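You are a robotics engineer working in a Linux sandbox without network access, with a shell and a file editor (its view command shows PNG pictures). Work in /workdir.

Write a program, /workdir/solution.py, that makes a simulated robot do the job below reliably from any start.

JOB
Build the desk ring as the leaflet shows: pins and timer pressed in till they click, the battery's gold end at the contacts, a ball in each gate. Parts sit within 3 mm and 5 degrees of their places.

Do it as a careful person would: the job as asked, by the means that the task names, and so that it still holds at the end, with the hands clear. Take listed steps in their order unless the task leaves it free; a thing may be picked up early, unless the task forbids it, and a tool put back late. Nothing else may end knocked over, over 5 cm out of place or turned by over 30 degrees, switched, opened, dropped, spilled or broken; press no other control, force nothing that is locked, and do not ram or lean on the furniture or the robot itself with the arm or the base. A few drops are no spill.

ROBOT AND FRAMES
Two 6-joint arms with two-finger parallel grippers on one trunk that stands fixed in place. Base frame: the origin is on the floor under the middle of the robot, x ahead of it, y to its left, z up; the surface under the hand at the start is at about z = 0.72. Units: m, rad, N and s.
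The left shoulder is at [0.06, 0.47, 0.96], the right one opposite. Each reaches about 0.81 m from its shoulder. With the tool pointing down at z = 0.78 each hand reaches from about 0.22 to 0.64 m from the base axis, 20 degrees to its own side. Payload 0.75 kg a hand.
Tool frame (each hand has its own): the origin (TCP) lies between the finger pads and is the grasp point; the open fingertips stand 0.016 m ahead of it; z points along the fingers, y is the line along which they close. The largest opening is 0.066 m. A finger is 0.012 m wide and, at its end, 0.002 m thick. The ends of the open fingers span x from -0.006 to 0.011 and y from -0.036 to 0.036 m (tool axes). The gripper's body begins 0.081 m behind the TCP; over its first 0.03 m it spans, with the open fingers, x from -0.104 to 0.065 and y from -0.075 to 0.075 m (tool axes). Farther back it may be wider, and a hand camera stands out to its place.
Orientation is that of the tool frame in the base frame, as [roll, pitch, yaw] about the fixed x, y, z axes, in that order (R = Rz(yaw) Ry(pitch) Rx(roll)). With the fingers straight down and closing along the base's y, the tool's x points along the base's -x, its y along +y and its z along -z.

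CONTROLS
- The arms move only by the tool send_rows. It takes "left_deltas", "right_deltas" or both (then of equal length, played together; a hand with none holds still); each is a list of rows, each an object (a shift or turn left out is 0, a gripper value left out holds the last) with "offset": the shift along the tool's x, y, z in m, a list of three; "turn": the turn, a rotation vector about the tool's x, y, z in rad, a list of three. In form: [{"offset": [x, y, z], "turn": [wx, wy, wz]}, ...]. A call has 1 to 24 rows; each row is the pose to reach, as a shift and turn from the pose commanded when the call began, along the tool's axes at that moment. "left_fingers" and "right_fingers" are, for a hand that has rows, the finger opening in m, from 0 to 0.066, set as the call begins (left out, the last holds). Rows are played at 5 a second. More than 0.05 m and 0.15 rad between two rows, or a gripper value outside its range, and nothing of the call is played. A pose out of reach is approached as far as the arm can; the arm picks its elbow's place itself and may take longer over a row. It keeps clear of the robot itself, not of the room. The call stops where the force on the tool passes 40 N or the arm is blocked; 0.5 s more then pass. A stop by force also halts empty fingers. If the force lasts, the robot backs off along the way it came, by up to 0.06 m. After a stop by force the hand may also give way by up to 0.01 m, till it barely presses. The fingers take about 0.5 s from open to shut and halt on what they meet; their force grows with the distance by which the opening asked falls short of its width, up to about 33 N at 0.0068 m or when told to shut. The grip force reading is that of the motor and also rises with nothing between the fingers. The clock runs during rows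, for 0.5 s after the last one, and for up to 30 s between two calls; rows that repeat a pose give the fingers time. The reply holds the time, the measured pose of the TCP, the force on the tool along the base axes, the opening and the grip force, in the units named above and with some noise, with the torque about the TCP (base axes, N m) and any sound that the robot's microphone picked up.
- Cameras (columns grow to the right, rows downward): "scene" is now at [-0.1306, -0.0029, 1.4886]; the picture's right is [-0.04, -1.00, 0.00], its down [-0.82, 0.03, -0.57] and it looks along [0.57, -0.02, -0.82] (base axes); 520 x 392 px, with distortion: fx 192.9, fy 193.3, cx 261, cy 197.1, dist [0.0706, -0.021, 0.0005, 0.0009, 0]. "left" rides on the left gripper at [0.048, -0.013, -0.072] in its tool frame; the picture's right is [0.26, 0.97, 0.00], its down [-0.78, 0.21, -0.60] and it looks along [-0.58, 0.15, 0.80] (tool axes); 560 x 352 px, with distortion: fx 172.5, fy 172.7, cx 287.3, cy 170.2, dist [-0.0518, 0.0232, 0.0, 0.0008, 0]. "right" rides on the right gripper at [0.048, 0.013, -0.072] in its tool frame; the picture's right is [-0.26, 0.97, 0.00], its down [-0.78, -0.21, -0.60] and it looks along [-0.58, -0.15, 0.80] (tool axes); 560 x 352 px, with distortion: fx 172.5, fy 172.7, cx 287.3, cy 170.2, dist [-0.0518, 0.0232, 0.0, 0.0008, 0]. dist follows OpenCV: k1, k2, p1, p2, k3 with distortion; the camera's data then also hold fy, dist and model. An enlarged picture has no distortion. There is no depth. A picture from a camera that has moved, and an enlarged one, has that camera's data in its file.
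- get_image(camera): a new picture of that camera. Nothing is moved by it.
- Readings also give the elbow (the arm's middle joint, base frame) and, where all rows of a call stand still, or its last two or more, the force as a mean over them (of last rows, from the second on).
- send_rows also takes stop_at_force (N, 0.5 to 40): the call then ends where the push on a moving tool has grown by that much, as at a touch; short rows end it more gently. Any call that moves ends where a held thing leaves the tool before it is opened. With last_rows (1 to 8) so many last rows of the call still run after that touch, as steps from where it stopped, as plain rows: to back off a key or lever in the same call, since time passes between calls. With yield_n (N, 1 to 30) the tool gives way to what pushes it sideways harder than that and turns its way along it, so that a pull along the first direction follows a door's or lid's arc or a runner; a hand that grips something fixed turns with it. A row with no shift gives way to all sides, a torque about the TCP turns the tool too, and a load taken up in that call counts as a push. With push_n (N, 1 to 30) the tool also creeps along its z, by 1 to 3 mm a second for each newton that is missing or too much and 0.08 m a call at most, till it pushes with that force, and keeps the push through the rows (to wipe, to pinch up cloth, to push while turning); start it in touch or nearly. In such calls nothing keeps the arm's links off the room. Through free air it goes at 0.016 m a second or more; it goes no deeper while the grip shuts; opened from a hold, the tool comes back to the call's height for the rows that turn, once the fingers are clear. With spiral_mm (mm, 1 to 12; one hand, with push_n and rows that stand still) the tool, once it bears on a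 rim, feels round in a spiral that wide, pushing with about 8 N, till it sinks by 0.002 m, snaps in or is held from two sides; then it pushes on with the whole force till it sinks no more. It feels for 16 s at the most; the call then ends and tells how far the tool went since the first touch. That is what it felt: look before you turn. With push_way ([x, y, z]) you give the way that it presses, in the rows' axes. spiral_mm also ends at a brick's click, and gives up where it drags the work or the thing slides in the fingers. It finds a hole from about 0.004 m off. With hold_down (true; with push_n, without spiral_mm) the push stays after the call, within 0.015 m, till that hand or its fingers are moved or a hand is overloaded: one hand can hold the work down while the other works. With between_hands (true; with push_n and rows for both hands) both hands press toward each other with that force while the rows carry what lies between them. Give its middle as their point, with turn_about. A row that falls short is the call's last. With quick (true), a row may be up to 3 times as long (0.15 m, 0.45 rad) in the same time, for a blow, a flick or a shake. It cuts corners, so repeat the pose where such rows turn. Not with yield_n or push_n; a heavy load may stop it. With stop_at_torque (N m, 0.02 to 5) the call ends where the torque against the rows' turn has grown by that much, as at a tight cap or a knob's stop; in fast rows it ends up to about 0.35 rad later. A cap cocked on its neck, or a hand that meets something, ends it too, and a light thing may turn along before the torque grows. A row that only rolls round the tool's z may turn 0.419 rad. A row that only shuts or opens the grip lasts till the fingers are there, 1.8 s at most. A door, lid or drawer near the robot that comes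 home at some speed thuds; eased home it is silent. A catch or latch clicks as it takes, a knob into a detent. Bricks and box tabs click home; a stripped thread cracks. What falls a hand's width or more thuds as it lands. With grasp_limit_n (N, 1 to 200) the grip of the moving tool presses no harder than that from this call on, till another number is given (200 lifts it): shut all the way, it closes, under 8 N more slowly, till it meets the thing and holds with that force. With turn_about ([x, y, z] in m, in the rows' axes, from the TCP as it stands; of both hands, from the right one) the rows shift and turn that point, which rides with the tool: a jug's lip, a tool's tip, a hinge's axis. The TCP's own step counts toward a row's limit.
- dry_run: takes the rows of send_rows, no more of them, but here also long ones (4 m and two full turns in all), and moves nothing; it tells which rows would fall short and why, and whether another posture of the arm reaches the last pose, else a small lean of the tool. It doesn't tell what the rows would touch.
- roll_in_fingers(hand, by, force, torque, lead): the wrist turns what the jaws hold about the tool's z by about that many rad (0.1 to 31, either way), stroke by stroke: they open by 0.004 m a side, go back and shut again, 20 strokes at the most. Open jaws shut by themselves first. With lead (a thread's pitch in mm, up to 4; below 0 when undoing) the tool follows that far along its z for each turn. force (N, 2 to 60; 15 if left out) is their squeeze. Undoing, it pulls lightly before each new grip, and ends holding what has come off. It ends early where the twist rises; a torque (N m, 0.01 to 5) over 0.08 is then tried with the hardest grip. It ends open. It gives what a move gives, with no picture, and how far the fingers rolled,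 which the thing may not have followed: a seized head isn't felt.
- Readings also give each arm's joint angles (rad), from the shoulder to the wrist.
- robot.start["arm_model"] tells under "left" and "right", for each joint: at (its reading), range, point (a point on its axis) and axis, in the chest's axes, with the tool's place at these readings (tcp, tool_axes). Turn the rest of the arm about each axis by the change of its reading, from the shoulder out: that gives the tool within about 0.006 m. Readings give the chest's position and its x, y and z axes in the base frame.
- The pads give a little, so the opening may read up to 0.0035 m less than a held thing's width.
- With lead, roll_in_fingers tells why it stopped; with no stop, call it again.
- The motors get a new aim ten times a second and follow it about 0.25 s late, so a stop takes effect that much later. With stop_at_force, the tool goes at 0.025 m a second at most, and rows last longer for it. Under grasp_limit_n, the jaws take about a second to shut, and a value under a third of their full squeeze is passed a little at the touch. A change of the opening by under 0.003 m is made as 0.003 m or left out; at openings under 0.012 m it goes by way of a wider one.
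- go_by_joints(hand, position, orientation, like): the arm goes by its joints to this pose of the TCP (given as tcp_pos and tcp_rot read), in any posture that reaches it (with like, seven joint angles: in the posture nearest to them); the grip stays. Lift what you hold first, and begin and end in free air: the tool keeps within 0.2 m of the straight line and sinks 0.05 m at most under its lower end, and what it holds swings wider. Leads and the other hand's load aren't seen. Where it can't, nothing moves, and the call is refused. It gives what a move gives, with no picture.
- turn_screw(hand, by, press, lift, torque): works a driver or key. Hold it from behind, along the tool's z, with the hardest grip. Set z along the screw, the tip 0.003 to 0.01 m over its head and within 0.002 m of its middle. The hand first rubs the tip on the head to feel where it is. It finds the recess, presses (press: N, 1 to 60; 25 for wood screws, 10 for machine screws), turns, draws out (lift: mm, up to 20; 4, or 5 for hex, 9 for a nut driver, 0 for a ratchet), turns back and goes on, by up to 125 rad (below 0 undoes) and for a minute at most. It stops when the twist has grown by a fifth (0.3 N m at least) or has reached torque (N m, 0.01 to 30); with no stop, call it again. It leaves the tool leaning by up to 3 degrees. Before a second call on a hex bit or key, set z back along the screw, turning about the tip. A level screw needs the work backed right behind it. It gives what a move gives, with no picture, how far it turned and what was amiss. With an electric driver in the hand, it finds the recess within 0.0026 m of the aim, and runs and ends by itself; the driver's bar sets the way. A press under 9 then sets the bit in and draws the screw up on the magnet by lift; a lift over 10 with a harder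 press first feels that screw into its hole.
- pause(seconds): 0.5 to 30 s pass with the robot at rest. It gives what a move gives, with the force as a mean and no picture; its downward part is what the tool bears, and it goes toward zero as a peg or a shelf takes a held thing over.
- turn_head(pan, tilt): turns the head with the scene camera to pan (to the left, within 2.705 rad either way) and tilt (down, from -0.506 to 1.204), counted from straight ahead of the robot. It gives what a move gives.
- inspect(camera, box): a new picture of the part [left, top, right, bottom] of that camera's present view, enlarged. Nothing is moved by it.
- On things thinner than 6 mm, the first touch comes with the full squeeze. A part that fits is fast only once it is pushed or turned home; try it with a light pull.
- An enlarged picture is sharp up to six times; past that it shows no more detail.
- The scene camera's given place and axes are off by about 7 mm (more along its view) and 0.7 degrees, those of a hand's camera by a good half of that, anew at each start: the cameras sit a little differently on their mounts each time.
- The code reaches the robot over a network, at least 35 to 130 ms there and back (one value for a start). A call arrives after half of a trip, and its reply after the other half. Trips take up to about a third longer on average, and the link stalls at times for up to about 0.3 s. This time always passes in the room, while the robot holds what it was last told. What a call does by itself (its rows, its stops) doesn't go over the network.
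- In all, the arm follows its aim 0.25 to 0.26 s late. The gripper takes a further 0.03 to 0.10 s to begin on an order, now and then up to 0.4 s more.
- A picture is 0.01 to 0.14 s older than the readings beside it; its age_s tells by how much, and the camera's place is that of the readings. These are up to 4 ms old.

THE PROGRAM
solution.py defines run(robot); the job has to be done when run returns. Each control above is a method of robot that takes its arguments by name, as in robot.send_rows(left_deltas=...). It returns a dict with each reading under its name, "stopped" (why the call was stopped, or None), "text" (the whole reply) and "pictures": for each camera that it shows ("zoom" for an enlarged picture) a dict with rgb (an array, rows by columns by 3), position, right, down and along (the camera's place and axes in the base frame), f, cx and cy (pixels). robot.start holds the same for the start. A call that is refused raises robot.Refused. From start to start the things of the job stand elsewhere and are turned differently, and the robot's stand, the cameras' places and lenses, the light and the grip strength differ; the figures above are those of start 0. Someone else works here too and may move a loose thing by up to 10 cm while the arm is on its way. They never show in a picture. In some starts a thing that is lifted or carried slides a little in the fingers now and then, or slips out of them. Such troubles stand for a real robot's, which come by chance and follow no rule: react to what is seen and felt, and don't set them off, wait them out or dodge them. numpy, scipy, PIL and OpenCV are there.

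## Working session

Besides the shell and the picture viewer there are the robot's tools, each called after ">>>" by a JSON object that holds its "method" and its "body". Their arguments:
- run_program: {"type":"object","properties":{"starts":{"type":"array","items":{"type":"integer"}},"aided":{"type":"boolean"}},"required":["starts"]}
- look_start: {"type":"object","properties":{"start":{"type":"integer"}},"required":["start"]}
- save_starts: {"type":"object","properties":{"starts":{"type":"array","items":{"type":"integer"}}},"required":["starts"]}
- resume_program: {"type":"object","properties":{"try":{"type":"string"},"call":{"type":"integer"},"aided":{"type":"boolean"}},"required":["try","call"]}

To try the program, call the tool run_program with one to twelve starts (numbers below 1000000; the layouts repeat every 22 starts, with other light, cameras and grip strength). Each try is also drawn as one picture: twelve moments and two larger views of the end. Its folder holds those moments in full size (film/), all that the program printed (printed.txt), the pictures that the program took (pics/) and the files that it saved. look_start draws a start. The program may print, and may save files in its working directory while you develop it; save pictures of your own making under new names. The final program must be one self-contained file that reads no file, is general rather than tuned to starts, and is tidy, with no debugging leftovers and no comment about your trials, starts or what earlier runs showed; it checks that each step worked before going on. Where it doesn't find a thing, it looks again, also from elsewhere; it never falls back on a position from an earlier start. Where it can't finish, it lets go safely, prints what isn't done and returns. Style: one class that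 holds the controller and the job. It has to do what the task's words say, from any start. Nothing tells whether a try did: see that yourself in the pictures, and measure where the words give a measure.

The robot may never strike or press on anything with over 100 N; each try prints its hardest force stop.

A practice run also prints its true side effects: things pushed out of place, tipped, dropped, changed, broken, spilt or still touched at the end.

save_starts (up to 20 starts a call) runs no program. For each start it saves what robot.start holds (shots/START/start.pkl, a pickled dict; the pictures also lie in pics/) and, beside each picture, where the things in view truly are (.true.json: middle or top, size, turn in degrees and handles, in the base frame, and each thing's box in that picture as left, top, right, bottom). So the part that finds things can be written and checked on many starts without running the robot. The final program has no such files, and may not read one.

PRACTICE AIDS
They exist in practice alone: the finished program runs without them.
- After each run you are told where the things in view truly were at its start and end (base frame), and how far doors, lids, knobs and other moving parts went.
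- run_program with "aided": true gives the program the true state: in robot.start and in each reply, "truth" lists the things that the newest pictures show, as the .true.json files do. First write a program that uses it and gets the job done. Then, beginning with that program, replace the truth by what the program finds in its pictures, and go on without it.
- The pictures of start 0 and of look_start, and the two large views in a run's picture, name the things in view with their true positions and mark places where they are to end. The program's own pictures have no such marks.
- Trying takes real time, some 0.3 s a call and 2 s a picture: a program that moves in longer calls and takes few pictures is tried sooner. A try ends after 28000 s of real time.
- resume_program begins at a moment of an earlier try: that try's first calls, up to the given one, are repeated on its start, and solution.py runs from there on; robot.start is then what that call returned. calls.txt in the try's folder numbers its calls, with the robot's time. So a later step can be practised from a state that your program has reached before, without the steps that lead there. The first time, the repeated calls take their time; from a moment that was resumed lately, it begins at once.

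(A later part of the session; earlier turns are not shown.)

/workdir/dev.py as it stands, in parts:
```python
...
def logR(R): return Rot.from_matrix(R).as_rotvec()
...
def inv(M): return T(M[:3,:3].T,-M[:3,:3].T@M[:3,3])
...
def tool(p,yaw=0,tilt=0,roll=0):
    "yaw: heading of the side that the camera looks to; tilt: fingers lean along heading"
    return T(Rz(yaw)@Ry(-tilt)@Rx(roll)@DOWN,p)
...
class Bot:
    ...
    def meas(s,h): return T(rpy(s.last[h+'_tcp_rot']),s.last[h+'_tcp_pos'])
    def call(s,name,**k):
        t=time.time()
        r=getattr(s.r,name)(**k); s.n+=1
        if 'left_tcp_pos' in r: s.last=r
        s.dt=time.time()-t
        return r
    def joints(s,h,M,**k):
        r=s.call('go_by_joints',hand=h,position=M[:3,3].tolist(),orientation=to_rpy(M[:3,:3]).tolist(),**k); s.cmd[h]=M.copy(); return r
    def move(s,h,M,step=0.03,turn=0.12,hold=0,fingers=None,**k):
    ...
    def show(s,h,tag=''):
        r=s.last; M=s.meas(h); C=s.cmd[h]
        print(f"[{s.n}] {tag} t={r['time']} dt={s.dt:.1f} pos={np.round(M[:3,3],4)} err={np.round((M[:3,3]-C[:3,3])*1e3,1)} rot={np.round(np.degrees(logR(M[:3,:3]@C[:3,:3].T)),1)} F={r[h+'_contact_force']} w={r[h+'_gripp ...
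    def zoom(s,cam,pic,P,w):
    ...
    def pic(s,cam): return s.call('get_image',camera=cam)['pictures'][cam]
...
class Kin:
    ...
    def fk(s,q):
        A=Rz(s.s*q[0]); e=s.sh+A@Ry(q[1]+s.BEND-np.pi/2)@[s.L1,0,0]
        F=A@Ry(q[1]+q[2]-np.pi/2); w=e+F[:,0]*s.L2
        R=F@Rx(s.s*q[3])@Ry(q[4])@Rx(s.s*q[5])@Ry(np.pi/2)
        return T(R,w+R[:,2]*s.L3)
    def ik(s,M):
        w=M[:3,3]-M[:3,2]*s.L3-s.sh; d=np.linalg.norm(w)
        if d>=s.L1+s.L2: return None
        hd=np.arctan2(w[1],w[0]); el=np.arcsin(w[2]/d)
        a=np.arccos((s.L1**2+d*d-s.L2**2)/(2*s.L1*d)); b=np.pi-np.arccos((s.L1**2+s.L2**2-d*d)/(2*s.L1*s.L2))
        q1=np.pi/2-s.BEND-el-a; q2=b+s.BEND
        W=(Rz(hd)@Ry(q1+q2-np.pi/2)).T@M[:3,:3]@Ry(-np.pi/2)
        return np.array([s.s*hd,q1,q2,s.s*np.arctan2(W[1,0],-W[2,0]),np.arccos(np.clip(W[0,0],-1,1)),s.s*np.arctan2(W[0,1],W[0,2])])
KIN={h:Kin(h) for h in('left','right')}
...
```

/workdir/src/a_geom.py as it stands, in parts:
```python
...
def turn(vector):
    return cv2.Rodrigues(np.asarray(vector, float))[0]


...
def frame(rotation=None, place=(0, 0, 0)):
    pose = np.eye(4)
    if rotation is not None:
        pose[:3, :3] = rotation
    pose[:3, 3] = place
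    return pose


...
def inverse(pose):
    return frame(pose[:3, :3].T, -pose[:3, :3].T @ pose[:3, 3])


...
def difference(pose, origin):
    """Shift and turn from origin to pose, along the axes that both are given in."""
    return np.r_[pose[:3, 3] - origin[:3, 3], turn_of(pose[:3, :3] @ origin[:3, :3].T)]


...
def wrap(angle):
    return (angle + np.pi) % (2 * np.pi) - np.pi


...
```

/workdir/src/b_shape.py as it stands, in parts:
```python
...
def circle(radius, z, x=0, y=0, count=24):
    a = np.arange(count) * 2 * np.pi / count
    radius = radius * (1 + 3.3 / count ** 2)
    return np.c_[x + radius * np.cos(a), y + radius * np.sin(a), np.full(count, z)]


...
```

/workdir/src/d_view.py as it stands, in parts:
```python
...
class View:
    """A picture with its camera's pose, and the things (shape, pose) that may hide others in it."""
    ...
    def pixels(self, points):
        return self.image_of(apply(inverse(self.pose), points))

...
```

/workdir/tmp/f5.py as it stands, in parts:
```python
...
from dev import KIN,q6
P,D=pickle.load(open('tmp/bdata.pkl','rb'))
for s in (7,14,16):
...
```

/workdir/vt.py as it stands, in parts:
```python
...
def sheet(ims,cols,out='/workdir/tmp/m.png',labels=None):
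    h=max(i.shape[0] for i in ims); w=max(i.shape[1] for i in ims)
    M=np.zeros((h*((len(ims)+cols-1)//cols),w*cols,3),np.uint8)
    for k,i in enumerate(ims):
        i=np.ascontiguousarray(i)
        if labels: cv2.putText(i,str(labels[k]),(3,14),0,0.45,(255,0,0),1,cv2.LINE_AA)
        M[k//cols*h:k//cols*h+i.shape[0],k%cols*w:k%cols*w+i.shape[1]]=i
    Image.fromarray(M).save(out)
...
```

View /workdir/tmp/m.png

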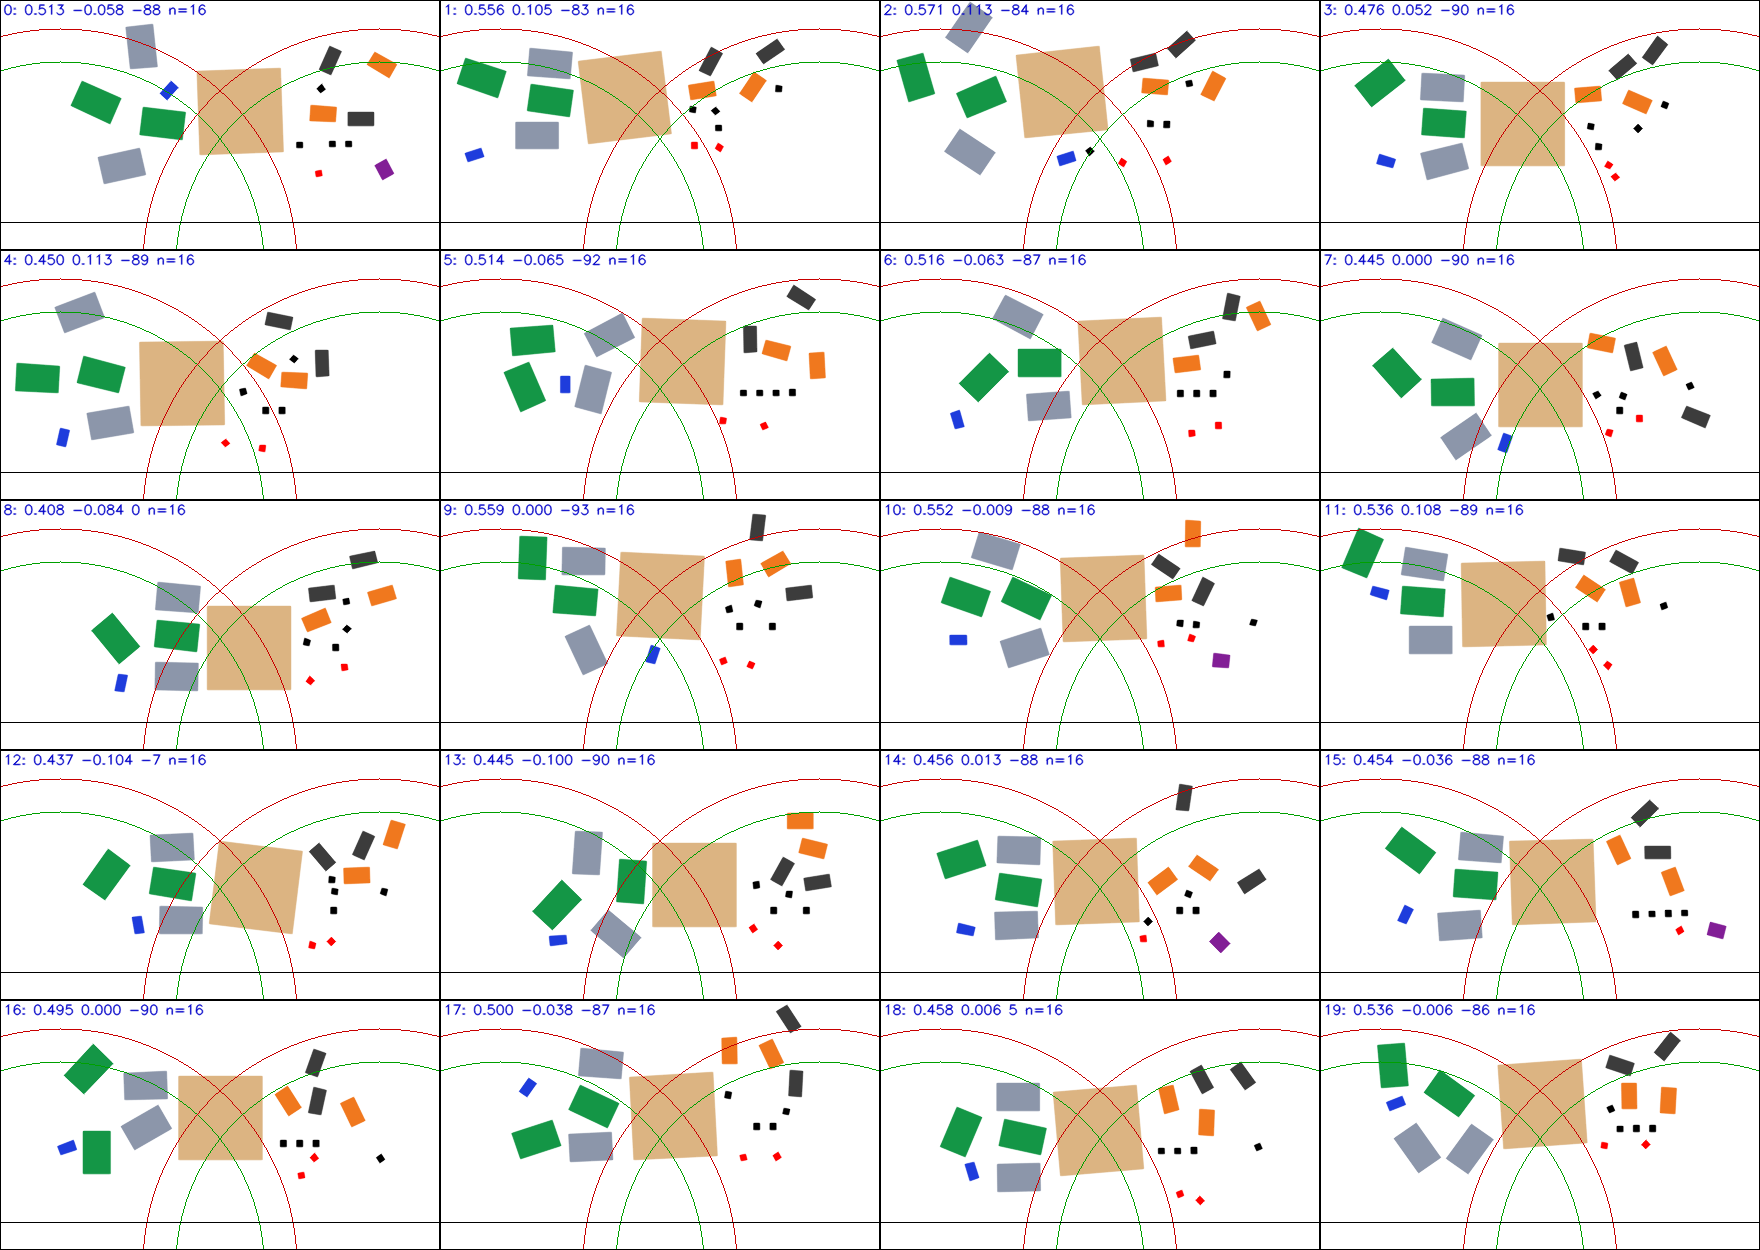

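```bash
cd /workdir; cat > tmp/lay2.py <<'EOF'
exec(open('/workdir/vt.py').read())
ims=[]
for s in range(20):
    d=pickle.load(open(f'shots/{s}/start.pkl','rb')); v=View(d['pictures']['scene'])
    sc=300; u,w=np.meshgrid(np.arange(440),np.arange(270))
    P=np.stack([0.1+(269-w)/sc,(220-u)/sc,np.full(u.shape,.72)],-1)
    im=cv2.remap(v.rgb,v.pixels(P).astype(np.float32),None,cv2.INTER_CUBIC)
    for x in(.2,.25,.3):
        r=int(269-(x-.1)*sc); im[r,::6]=(255,0,0)
    ims.append(im)
sheet(ims,4,labels=range(20))
EOF
python3 tmp/lay2.py
```

```text
(no output)
```

View /workdir/tmp/m.png

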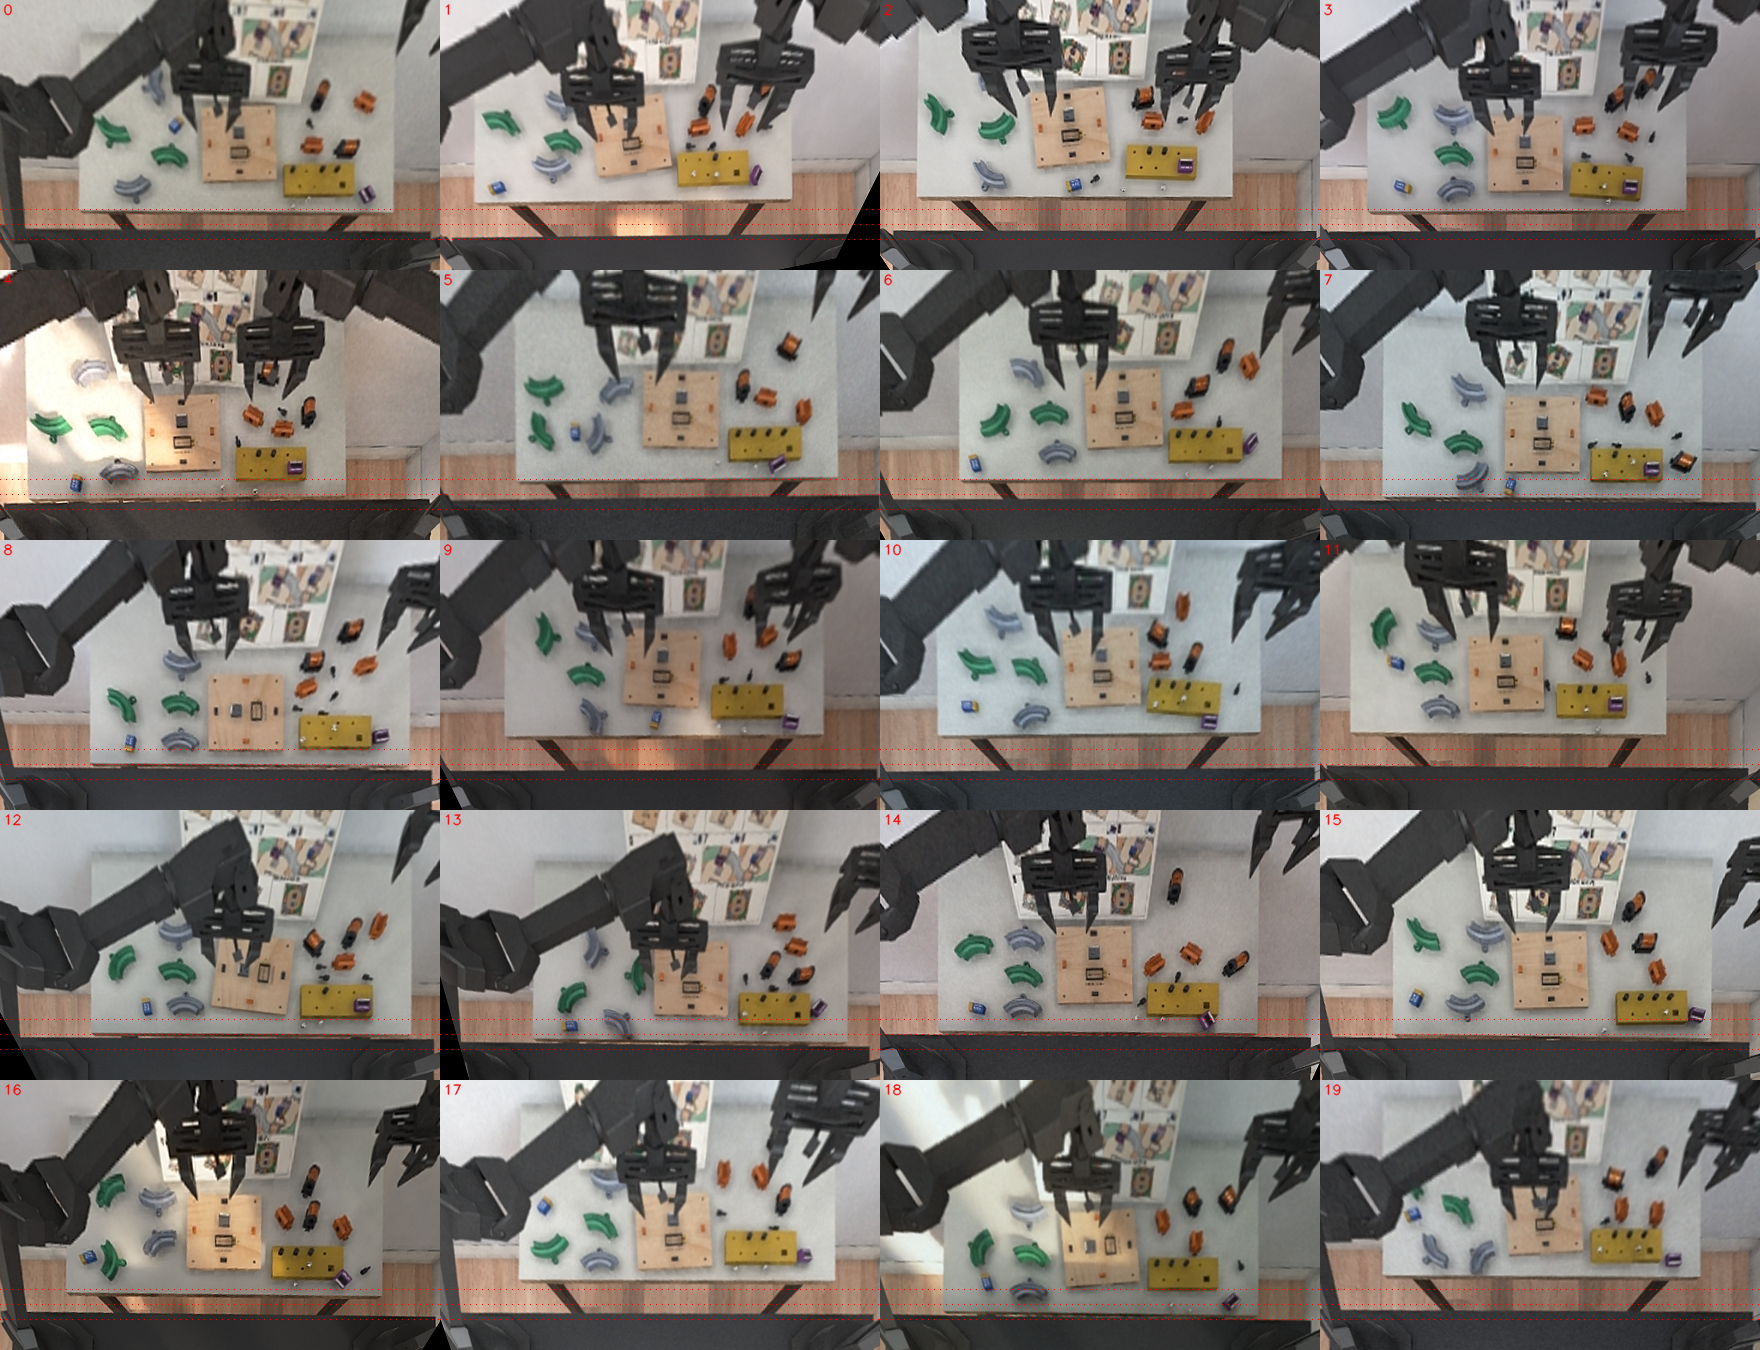

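```bash
cd /workdir; cat > tmp/f6.py <<'EOF'
exec(open('/workdir/vt.py').read())
from dev import KIN,q6
P,D=pickle.load(open('tmp/bdata.pkl','rb'))
A=[];T=[];G=[];S=[]
for d in D:
    h=d['h']; K=KIN[h]; qr=K.ik(d['H']); qc=K.ik(d['cmd'])
    e=wrap(qr-qc)
    if np.abs(e).max()<1e-4: continue
    J=np.stack([difference(K.fk(qr+1e-6*a),K.fk(qr))/1e-6 for a in np.eye(6)],1)
    W=np.r_[d['r'][h+'_contact_force'],d['r'][h+'_moment']]
    A.append(e); T.append(J.T@W); G.append(qr); S.append((d['s'],h,d['tag']))
A,T,G=map(np.array,(A,T,G))
import matplotlib; matplotlib.use('Agg'); import matplotlib.pyplot as plt
f,ax=plt.subplots(2,3,figsize=(15,8))
for j in range(6):
    a=ax.flat[j]
    for t,c in(('board','b'),('press','r')):
        m=np.array([s[2]==t for s in S]); a.plot(A[m,j]*1e3,T[m,j],c+'.')
    a.grid(); a.set_title(str(j))
plt.savefig('tmp/m.png',dpi=80)
EOF
python3 tmp/f6.py
```

```text
Traceback (most recent call last):
  File "/workdir/tmp/f6.py", line 13, in <module>
    import matplotlib; matplotlib.use('Agg'); import matplotlib.pyplot as plt
    ^^^^^^^^^^^^^^^^^
ModuleNotFoundError: No module named 'matplotlib'
```

View /workdir/tmp/m.png

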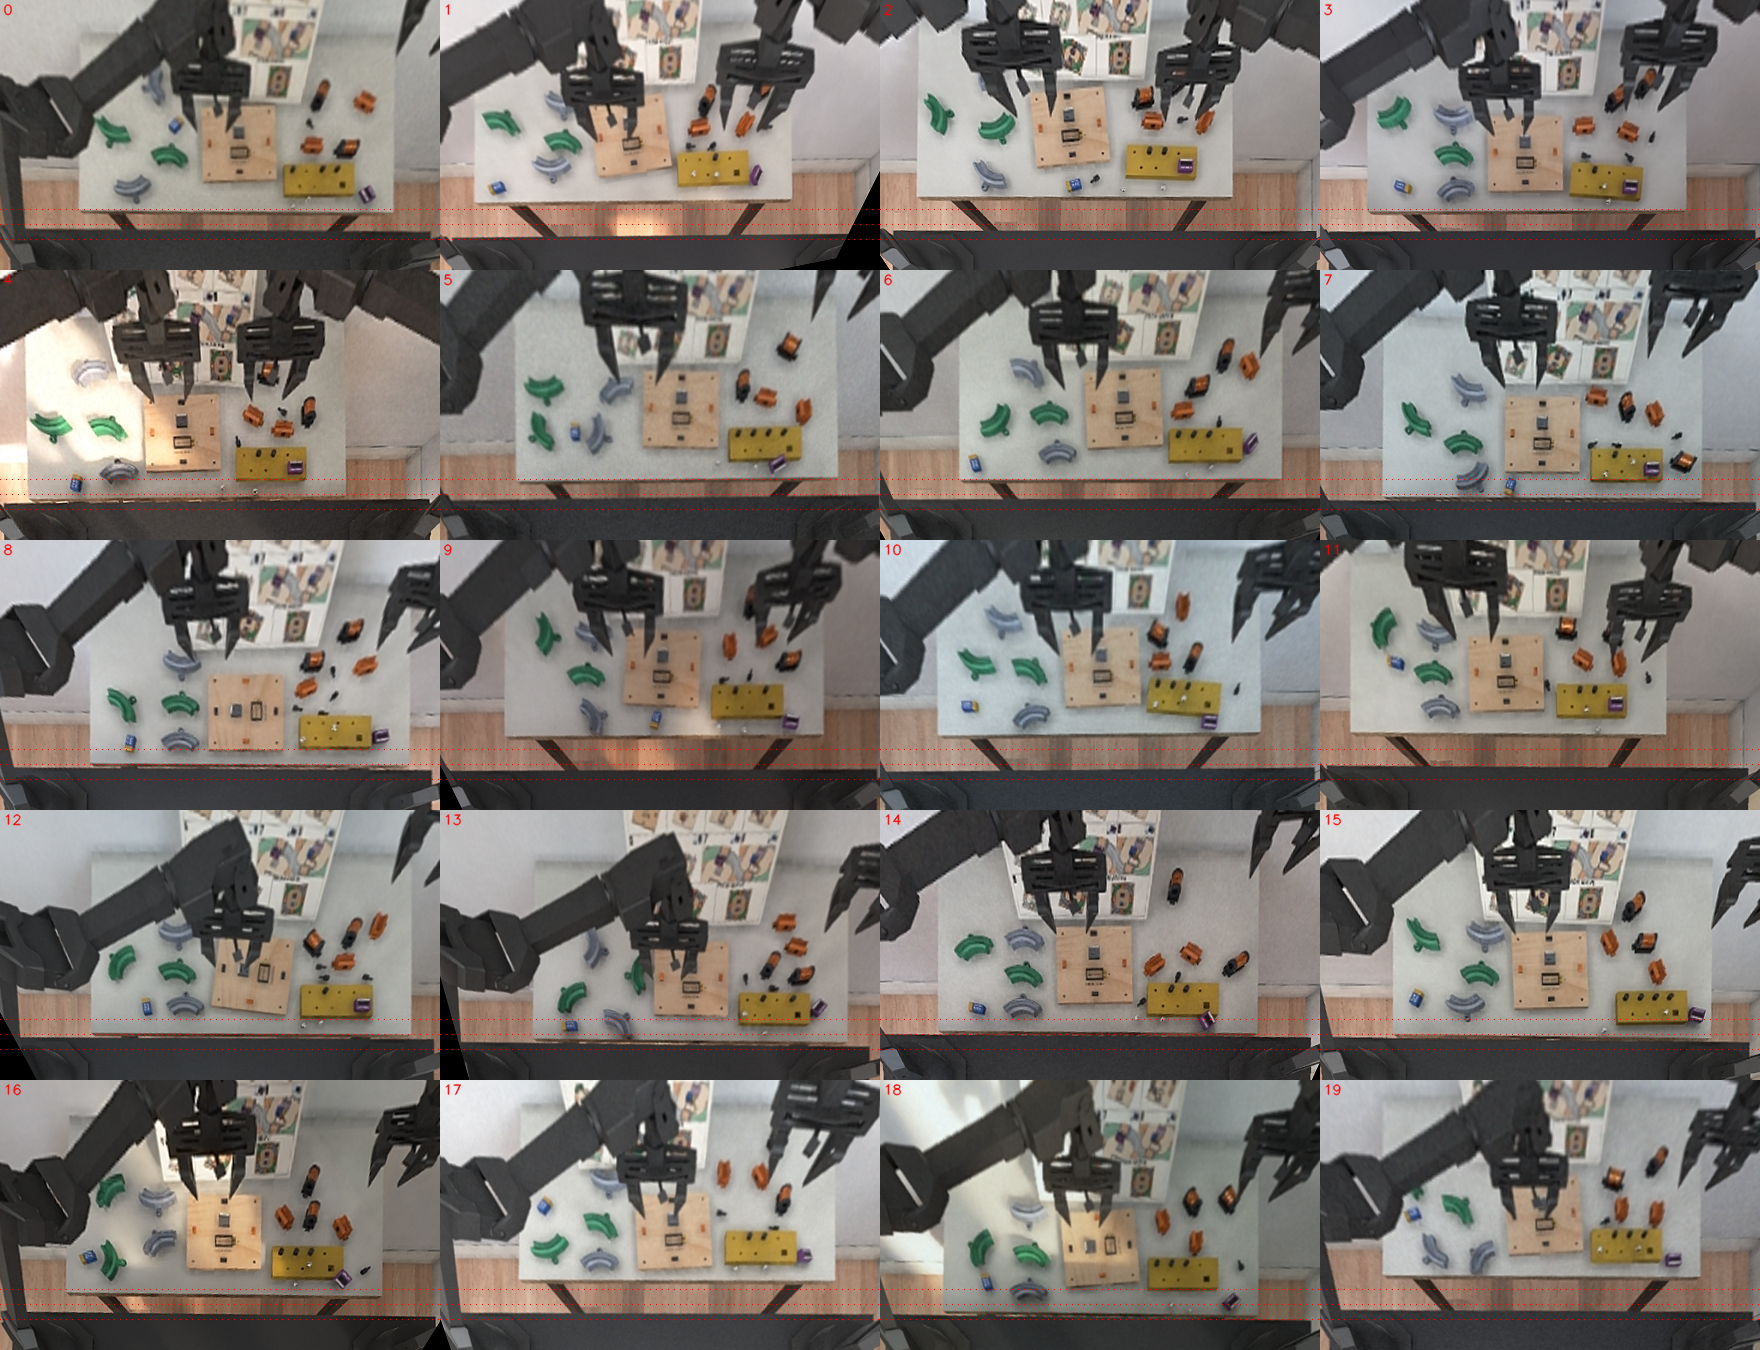

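```bash
cd /workdir; cat >> vt.py <<'EOF'
def plot(series,title='',size=(400,260),line=False):
    im=np.full((size[1],size[0],3),255,np.uint8)
    X=np.concatenate([np.asarray(s[0],float) for s in series]); Y=np.concatenate([np.asarray(s[1],float) for s in series])
    lo=np.array([X.min(),Y.min()]); sp=np.maximum(np.array([X.max(),Y.max()])-lo,1e-9)
    px=lambda x,y:(int(40+(x-lo[0])/sp[0]*(size[0]-50)),int(size[1]-20-(y-lo[1])/sp[1]*(size[1]-35)))
    for k in(0,1):
        st=10**np.floor(np.log10(sp[k]/3)); st*=[1,2,5][int(sp[k]/st>8)+int(sp[k]/st>16)]
        for t in np.arange(np.ceil(lo[k]/st),(lo[k]+sp[k])/st)*st:
            a,b=(px(t,lo[1]),px(t,lo[1]+sp[1])) if k==0 else (px(lo[0],t),px(lo[0]+sp[0],t))
            cv2.line(im,a,b,(220,220,220)); cv2.putText(im,f'{t:g}',(a[0]-8,a[1]+14) if k==0 else (0,a[1]+3),0,.33,(0,0,0),1,cv2.LINE_AA)
    for (x,y),c in zip(series,itertools.cycle([(0,0,255),(255,0,0),(0,150,0),(200,0,200),(0,170,170),(200,130,0)])):
        P=[px(a,b) for a,b in zip(x,y)]
        for p in P: cv2.circle(im,p,2,c,-1)
        if line: cv2.polylines(im,[np.array(P)],False,c,1)
    cv2.putText(im,title,(45,11),0,.4,(0,0,0),1,cv2.LINE_AA)
    return im
EOF
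python3 - <<'EOF'
s=open('/workdir/tmp/f6.py').read().split('import matplotlib')[0]+'''
m=np.array([s[2]=='board' for s in S])
sheet([plot([(A[k,j]*1e3,T[k,j]) for k in(m,~m)],str(j)) for j in range(6)],3)
for j in range(6): print(j,np.polyfit(A[~m,j],T[~m,j],1))
'''
open('/workdir/tmp/f6.py','w').write(s)
EOF
python3 tmp/f6.py
```

```text
0 [13.9801  0.0094]
1 [149.9064  -2.8032]
2 [209.9117  -1.3449]
3 [18.1617 -0.0469]
4 [119.6612  -0.3869]
5 [ 2.4762 -0.001 ]
```

View /workdir/tmp/m.png

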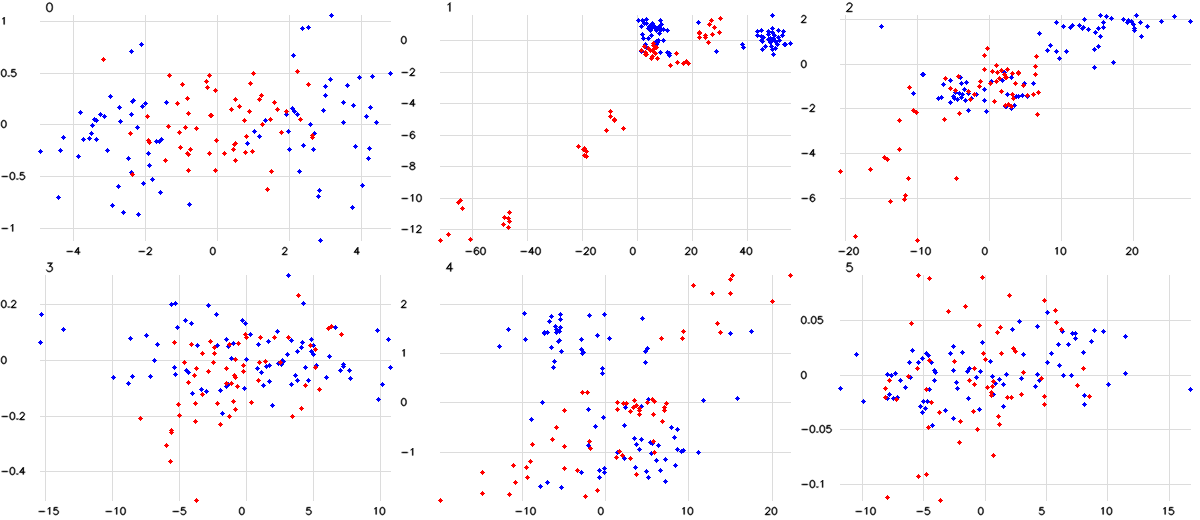

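```bash
cd /workdir; cat > solution.py <<'EOF'
import sys; sys.path.insert(0,'/workdir')
from dev import *
import pickle
np.set_printoptions(precision=4,suppress=True,linewidth=160)
def run(robot):
    b=Bot(robot); log=[]; rng=np.random.default_rng(1)
    B=[t for t in robot.start['truth'] if t['name']=='ring board'][0]; c=np.array(B['centre'])
    P={'left':tool([0.40,0.16,0.88],-0.5,0.1),'right':tool([0.45,-0.3,0.88],0.5,0.1)}
    for h in P: b.joints(h,P[h])
    q0={h:KIN[h].ik(P[h]) for h in P}
    def go(dq,tag,n=1,hold=0):
        a={}
        for h in P:
            M=KIN[h].fk(q0[h]+dq); D=inv(b.cmd[h])@M; d=D[:3,3]; w=logR(D[:3,:3])
            rows=[{'offset':(d*i/n).tolist(),'turn':(w*i/n).tolist()} for i in range(1,n+1)]
            a[h+'_deltas']=rows+[rows[-1]]*hold; b.cmd[h]=M
        b.call('send_rows',**a); rec(dq,tag)
    def rec(dq,tag):
        log.append(dict(tag=tag,dq=dq,t=b.last['time'],**{h:KIN[h].ik(b.meas(h))-q0[h] for h in P}))
    A=np.array([12,45,25,15,15,15])*1e-3
    for u in list(np.linspace(0,1,7)[1:])+list(np.linspace(1,-1,17)[1:])+list(np.linspace(-1,1,17)[1:]): go(A*u,'tri')
    for k in range(3): b.call('pause',seconds=3); rec(A,'pause')
    for u in np.linspace(1,-1,5)[1:]: go(A*u,'big')
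    for k in range(3): b.call('pause',seconds=3); rec(-A,'pause')
    for u in (1,-1,2,-2,0,-2,2,0):
        go(A*u,'jump',8,0); b.call('pause',seconds=2); rec(A*u,'pause')
    dq=np.zeros(6)
    for k in range(40):
        dq=A*rng.uniform(-1,1,6)*.8; go(dq,'rand',2,1)
    pickle.dump(log,open('log.pkl','wb'))
    b.joints('left',tool([0.3,0.55,1.05]))
    h='right'; M=tool(c+[-0.034,0,0.10],np.pi/2,0.25)
    b.joints(h,M); b.pic(h); M[2,3]=c[2]+0.03; b.move(h,M,hold=1); b.show(h); b.pic(h)
    M[2,3]=c[2]+0.0205; b.move(h,M,hold=1); b.show(h); b.pic(h)
    b.move(h,M,fingers=0.0,hold=4); b.show(h); b.pic(h)
    M[0,3]-=0.10; b.move(h,M,step=0.008,hold=1); b.show(h); b.pic(h)
    b.move(h,M,fingers=0.066,hold=3); M[2,3]+=0.12; b.move(h,M); b.pic(h)
    b.joints(h,tool([0.3,-0.55,1.05])); b.pic('scene')
EOF
```

```text
(no output)
```

>>> {"method": "run_program", "body": {"starts": [16], "aided": true}}

```text
start 16: the program ran to its end; ended at 158 s after 122 calls; force stops 0; side effects: none; picture: runs/010_start16/film.png
truly, at the start (base frame, m): ring board middle [0.495, 0.0, 0.732], turned -90.0 degrees; coil block middle [0.544, -0.285, 0.743], turned -12.0 degrees; gate block middle [0.545, -0.199, 0.735], turned -148.0 degrees; coil block middle [0.657, -0.28, 0.743], turned 161.0 degrees; gate block middle [0.513, -0.389, 0.735], turned -154.0 degrees; grey ring curve middle [0.468, 0.218, 0.734], turned -60.0 degrees; green ring curve middle [0.394, 0.364, 0.734], turned -180.0 degrees; grey ring curve middle [0.59, 0.22, 0.734], turned 92.0 degrees; green ring curve middle [0.638, 0.388, 0.734], turned -43.0 degrees; runner ball middle [0.326, -0.238, 0.728], turned -81.0 degrees; runner ball middle [0.378, -0.276, 0.748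], turned -140.0 degrees; battery pack middle [0.407, 0.451, 0.729], turned 110.0 degrees; ring pin middle [0.42, -0.185, 0.74], turned -90.0 degrees; ring pin middle [0.42, -0.233, 0.74], turned -90.0 degrees; ring pin middle [0.42, -0.281, 0.74], turned -90.0 degrees; ring pin middle [0.376, -0.471, 0.728], turned -55.0 degrees
truly, at the end (base frame, m): ring board middle [0.41, -0.01, 0.732], turned -91.0 degrees; coil block middle [0.544, -0.285, 0.743], turned -12.0 degrees; gate block middle [0.545, -0.199, 0.735], turned -148.0 degrees; coil block middle [0.657, -0.28, 0.743], turned 161.0 degrees; gate block middle [0.513, -0.389, 0.735], turned -154.0 degrees; grey ring curve middle [0.468, 0.218, 0.734], turned -60.0 degrees; green ring curve middle [0.394, 0.364, 0.734], turned -180.0 degrees; grey ring curve middle [0.59, 0.22, 0.734], turned 92.0 degrees; green ring curve middle [0.638, 0.388, 0.734], turned -43.0 degrees; runner ball middle [0.326, -0.238, 0.728], turned -81.0 degrees; runner ball middle [0.378, -0.276, 0.748], turned -140.0 degrees; battery pack middle [0.407, 0.451, 0.729], turned 110.0 degrees; ring pin middle [0.42, -0.185, 0.74], turned -90.0 degrees; ring pin middle [0.42, -0.233, 0.74], turned -90.0 degrees; ring pin middle [0.42, -0.281, 0.74], turned -90.0 degrees; ring pin middle [0.376, -0.471, 0.728], turned -55.0 degrees
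[110]  t=145.7 dt=2.2 pos=[ 0.4604 -0.0026  0.7588] err=[-0.6 -2.6 -3.2] rot=[-0.6  0.6 -0.3] F=[-3.5, -3.4, 7.3] w=0.0655 g=0.0 stop=None pics=[]
[112]  t=146.7 dt=1.3 pos=[ 0.4609 -0.0019  0.7584] err=[-0.1 -1.9  5.9] rot=[-0.4  0.5 -0.7] F=[-8.8, -10.0, 14.9] w=0.0647 g=0.0 stop=None pics=[]
[114]  t=148.5 dt=2.3 pos=[0.4557 0.0017 0.7529] err=[-5.3  1.7  0.4] rot=[-0.3  0.8  0.1] F=[-8.3, -6.4, 11.5] w=0.0355 g=33.0 stop=None pics=[]
[116]  t=151.9 dt=6.0 pos=[ 0.379  -0.0067  0.7529] err=[18.  -6.7  0.4] rot=[ 0.2 -1.  -1.2] F=[13.2, 3.6, 9.3] w=0.0355 g=33.0 stop=None pics=[]
```

```bash
cd /workdir; cat > tmp/f7.py <<'EOF'
exec(open('/workdir/vt.py').read())
L=pickle.load(open('runs/010_start16/log.pkl','rb'))
ims=[]
for tags in(('tri','big'),('rand',)):
  M=[l for l in L if l['tag'] in tags]
  for j in range(6):
    if tags[0]=='tri': ims.append(plot([([l['dq'][j]*1e3 for l in M],[(l[h][j]-l['dq'][j])*1e3 for l in M]) for h in('left','right')],f'{j} err vs cmd',line=True))
    else: ims.append(plot([(np.diff([l[h][j]*1e3 for l in M]),[(l[h][j]-l['dq'][j])*1e3 for l in M[1:]]) for h in('left','right')],f'{j} err vs move'))
sheet(ims,3)
for i,l in enumerate(L):
    if l['tag'] in('pause','jump','big') or L[min(i+1,len(L)-1)]['tag']=='pause': print(l['tag'],l['t'],np.round(l['dq'][1]*1e3),*[np.round((l[h]-l['dq'])*1e3).astype(int) for h in('left','right')])
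EOF
python3 tmp/f7.py
```

```text
tri 32.1 45.0 [-2  4  0  0 -3 -5] [-1  7  2 -6 -7  4]
pause 35.7 45.0 [-1  6  2 -1 -3 -2] [ 0  8  3 -7 -5  3]
pause 39.2 45.0 [ 0  6  4 -1 -4 -2] [-1  8  5 -4 -6  1]
pause 42.8 45.0 [ 0  8  3 -2 -3  0] [ 0 10  3 -4 -4  2]
big 43.5 22.0 [ 3 31 14  1  4  4] [ 4 32 15 -1 -1 -1]
big 44.4 0.0 [ 0 43 10  7  5 -4] [ 5 41  7 -1  7  5]
big 45.1 -22.0 [ 2 42 14 -2  6  4] [ 1 39 12  2  6  0]
big 45.9 -45.0 [ 1 41 14  4  5 -2] [ 3 40 12 -2  7  7]
pause 49.4 -45.0 [ 0 39 11  4  3 -2] [ 1 38  8 -1  4  4]
pause 53.0 -45.0 [ 0 37  9  3  3 -2] [ 2 36  8 -3  4  6]
pause 56.5 -45.0 [ 0 36  7  2  3 -2] [ 1 35  6 -2  5  5]
jump 58.6 45.0 [-2  6 -2 -6 -2 -2] [ -4   0   5  -1 -10  -3]
pause 61.2 45.0 [-2  8 -2 -4  0 -3] [-4  2  5  0 -8 -3]
jump 63.3 -45.0 [ 2 44 11  4  5 -2] [ 4 38 12  0  4  4]
pause 65.9 -45.0 [ 1 40 12  3 -3 -4] [ 3 38  9  1  4  3]
jump 68.1 90.0 [-5  3 -2  2 -6 -5] [-3  4 -2 -1 -2 -2]
pause 70.6 90.0 [-3  6 -2  2  0 -5] [-3  6  0  1 -2 -3]
jump 72.8 -90.0 [ 5 41 16 -1  5  4] [ 3 41 11  4  5  0]
pause 75.3 -90.0 [ 3 40 12  0  5  2] [ 2 41  7  5  4 -2]
jump 77.5 0.0 [ -1   2   2  -4 -10   1] [-2  4  1  0 -8  0]
pause 80.0 0.0 [-1  4  3 -2 -7  0] [-1  5  2 -1 -5  2]
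jump 82.1 -90.0 [ 5 41 19 -2  3 10] [ 5 40 14 -4  3 11]
pause 84.7 -90.0 [ 4 40 15 -3  4  9] [ 4 38 13 -3  1  9]
jump 86.8 90.0 [-2  3  0 -3 -6  1] [-2  2 -1 -3 -6  2]
pause 89.4 90.0 [-2  4  1 -2 -5  1] [-3  5 -1  1  0 -1]
jump 91.5 0.0 [ 3 44 13  0  7  1] [ 4 41 10  1  5  5]
pause 94.1 0.0 [ 2 43  8  1  7 -1] [ 3 39  8  1  5  3]
```

View /workdir/tmp/m.png

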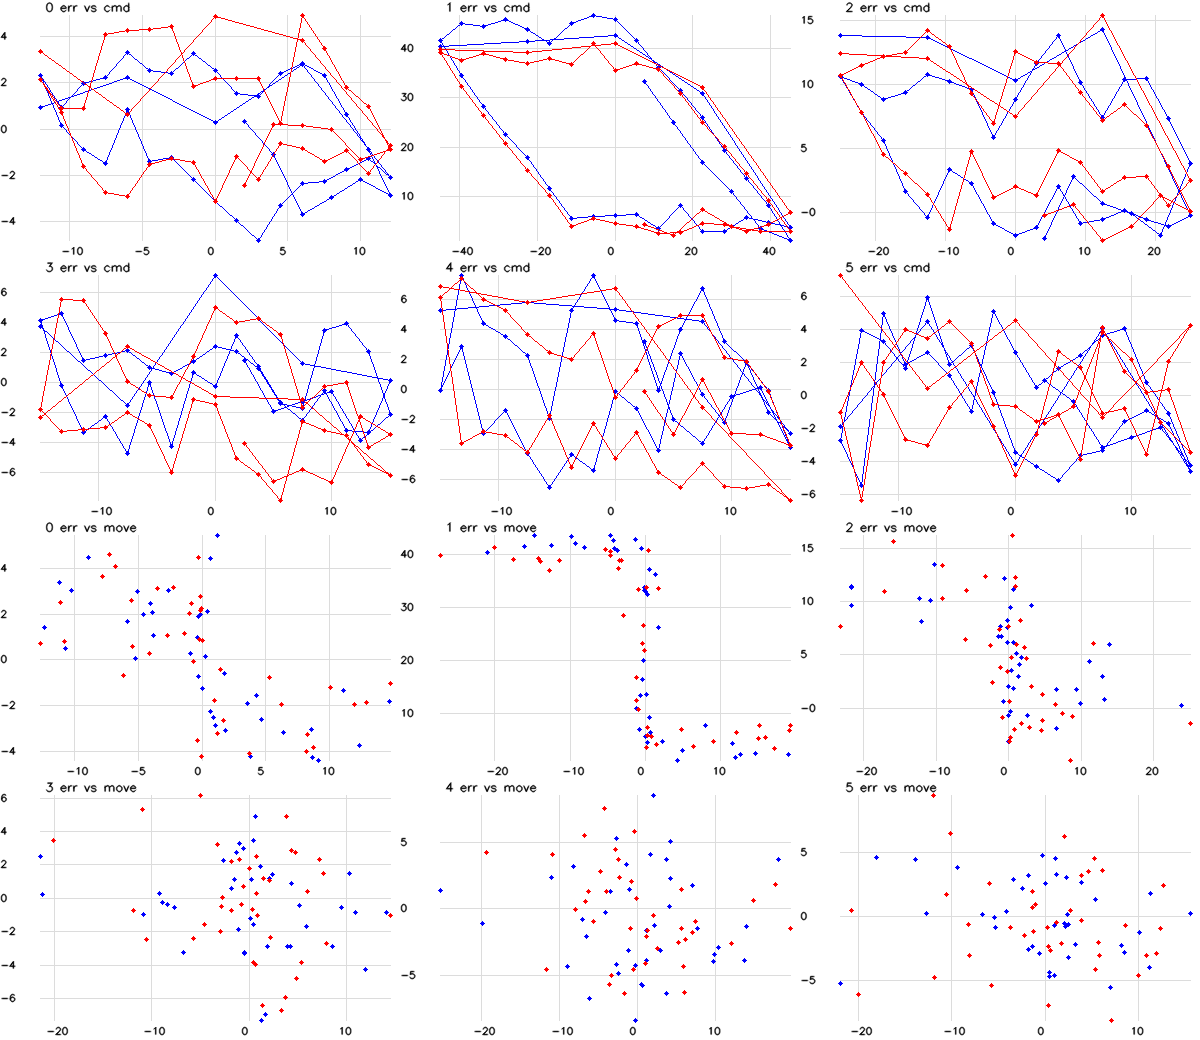

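```bash
cd /workdir; cat > tmp/f8.py <<'EOF'
exec(open('/workdir/vt.py').read())
from dev import KIN,q6
from scipy.optimize import least_squares
P,D=pickle.load(open('tmp/bdata.pkl','rb'))
for s in (7,14,16):
  for h in('right','left'):
    L=[d for d in D if d['s']==s and d['h']==h and d['tag']=='board' and d['q']>.72]; K=KIN[h]
    def res(x,mode):
        r=[]
        for d in L:
            Ht=d['X0']@inverse(d['X'])@d['H']; q=K.ik(d['H'])
            G=K.fk(q+x[:6])
            if mode==1: G[:3,3]=d['H'][:3,3]+x[12]*(G[:3,3]-d['H'][:3,3])+x[13:16]
            G=G@frame(turn(x[9:12]),x[6:9])
            e=difference(Ht,G); r.append(np.r_[e[:3]/.0005,e[3:]/.003])
        return np.r_[np.ravel(r),x[:6]/.06,x[6:9]/.005,x[9:12]/.005,x[12],x[13:16]/.005]
    for mode in(0,1):
        o=least_squares(res,np.zeros(16),args=(mode,),loss='soft_l1',x_scale=.01); r=res(o.x,mode)[:6*len(L)].reshape(-1,6)
        print(s,h,len(L),np.round(o.x[:12]*1e3,1),np.round(o.x[12],2),np.round(o.x[13:]*1e3,1),'res',np.round(r[:,:3].std(0)*.5,2),np.round(r[:,3:].std(0)*.003/DEG,2))
EOF
python3 tmp/f8.py | sed 's/  */ /g'
```

```text
7 right 14 [ -2.4 -8.5 22. 11.6 -28.5 -23.4 3.5 -0.2 0.6 -1.2 3.1 -0.2] 0.0 [0. 0. 0.] res [0.64 0.47 0.5 ] [0.09 0.06 0.09]
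7 right 14 [ -4.3 -0.7 5.2 11.4 -20.7 -25. 3.5 -0. 0. -1.4 3.5 -0.2] 1.22 [-2.8 -1.5 -0.9] res [0.22 0.31 0.41] [0.06 0.06 0.06]
7 left 12 [ -9.5 -29.3 40.3 47.2 -43.8 -76.6 4.4 -0.7 5.7 1.9 3.6 0.3] 0.0 [0. 0. 0.] res [0.98 1.88 1.23] [0.13 0.11 0.12]
7 left 12 [-18.7 4.6 -2.4 48. -35.9 -85. 3.7 -0.2 1.4 2.5 4.1 0.3] 1.02 [-8.7 1.7 1.9] res [0.26 0.27 0.32] [0.08 0.07 0.08]
14 right 9 [ 19.9 -10.4 20.2 -39.4 -31. -60.1 3.5 0.1 1.4 -0.4 3.4 -0.3] 0.0 [0. 0. 0.] res [0.69 0.3 0.28] [0.07 0.07 0.11]
14 right 9 [ 19.7 -0.6 -1.2 -39.5 -20.4 -59.5 3.4 0.1 -0.8 -0.6 3.9 -0.3] 1.13 [-1.9 -2.6 -3. ] res [0.17 0.09 0.17] [0.05 0.07 0.04]
14 left 14 [ 2.1 2.3 -5.6 0.7 7.1 57.4 3.6 -0.3 0.9 2.8 3.4 -0.3] 0.0 [0. 0. 0.] res [0.39 0.33 0.4 ] [0.09 0.07 0.06]
14 left 14 [-3.1 0.7 -5.9 0.9 9.5 52.4 3.5 -0.2 -0. 3.9 3.4 -0.3] 1.03 [-2.1 -2.3 -1.9] res [0.24 0.19 0.37] [0.1 0.08 0.06]
16 right 14 [ 2. 4.8 -4.7 -13.7 5.9 19. 3.6 0. 1.1 -2. 3.8 0.1] 0.0 [0. 0. 0.] res [0.14 0.2 0.15] [0.08 0.07 0.03]
16 right 14 [ 3.3 0.5 -0.7 -13.7 6.4 20.3 3.6 0. 0.8 -1.8 3.8 0.1] 0.89 [ 1. -0.1 -1.5] res [0.14 0.14 0.1 ] [0.07 0.07 0.03]
16 left 14 [ -0. -12. 24.9 15.1 -32.5 44. 3.7 0.3 1.4 0.8 1.8 -0.2] 0.0 [0. 0. 0.] res [0.65 0.99 0.31] [0.08 0.15 0.1 ]
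16 left 14 [ -8.3 2.1 0.5 15.8 -24. 35.7 3.7 0. 0.8 2.1 2.9 -0.2] 1.02 [-6.3 0.1 -0.1] res [0.26 0.23 0.26] [0.07 0.08 0.04]
```

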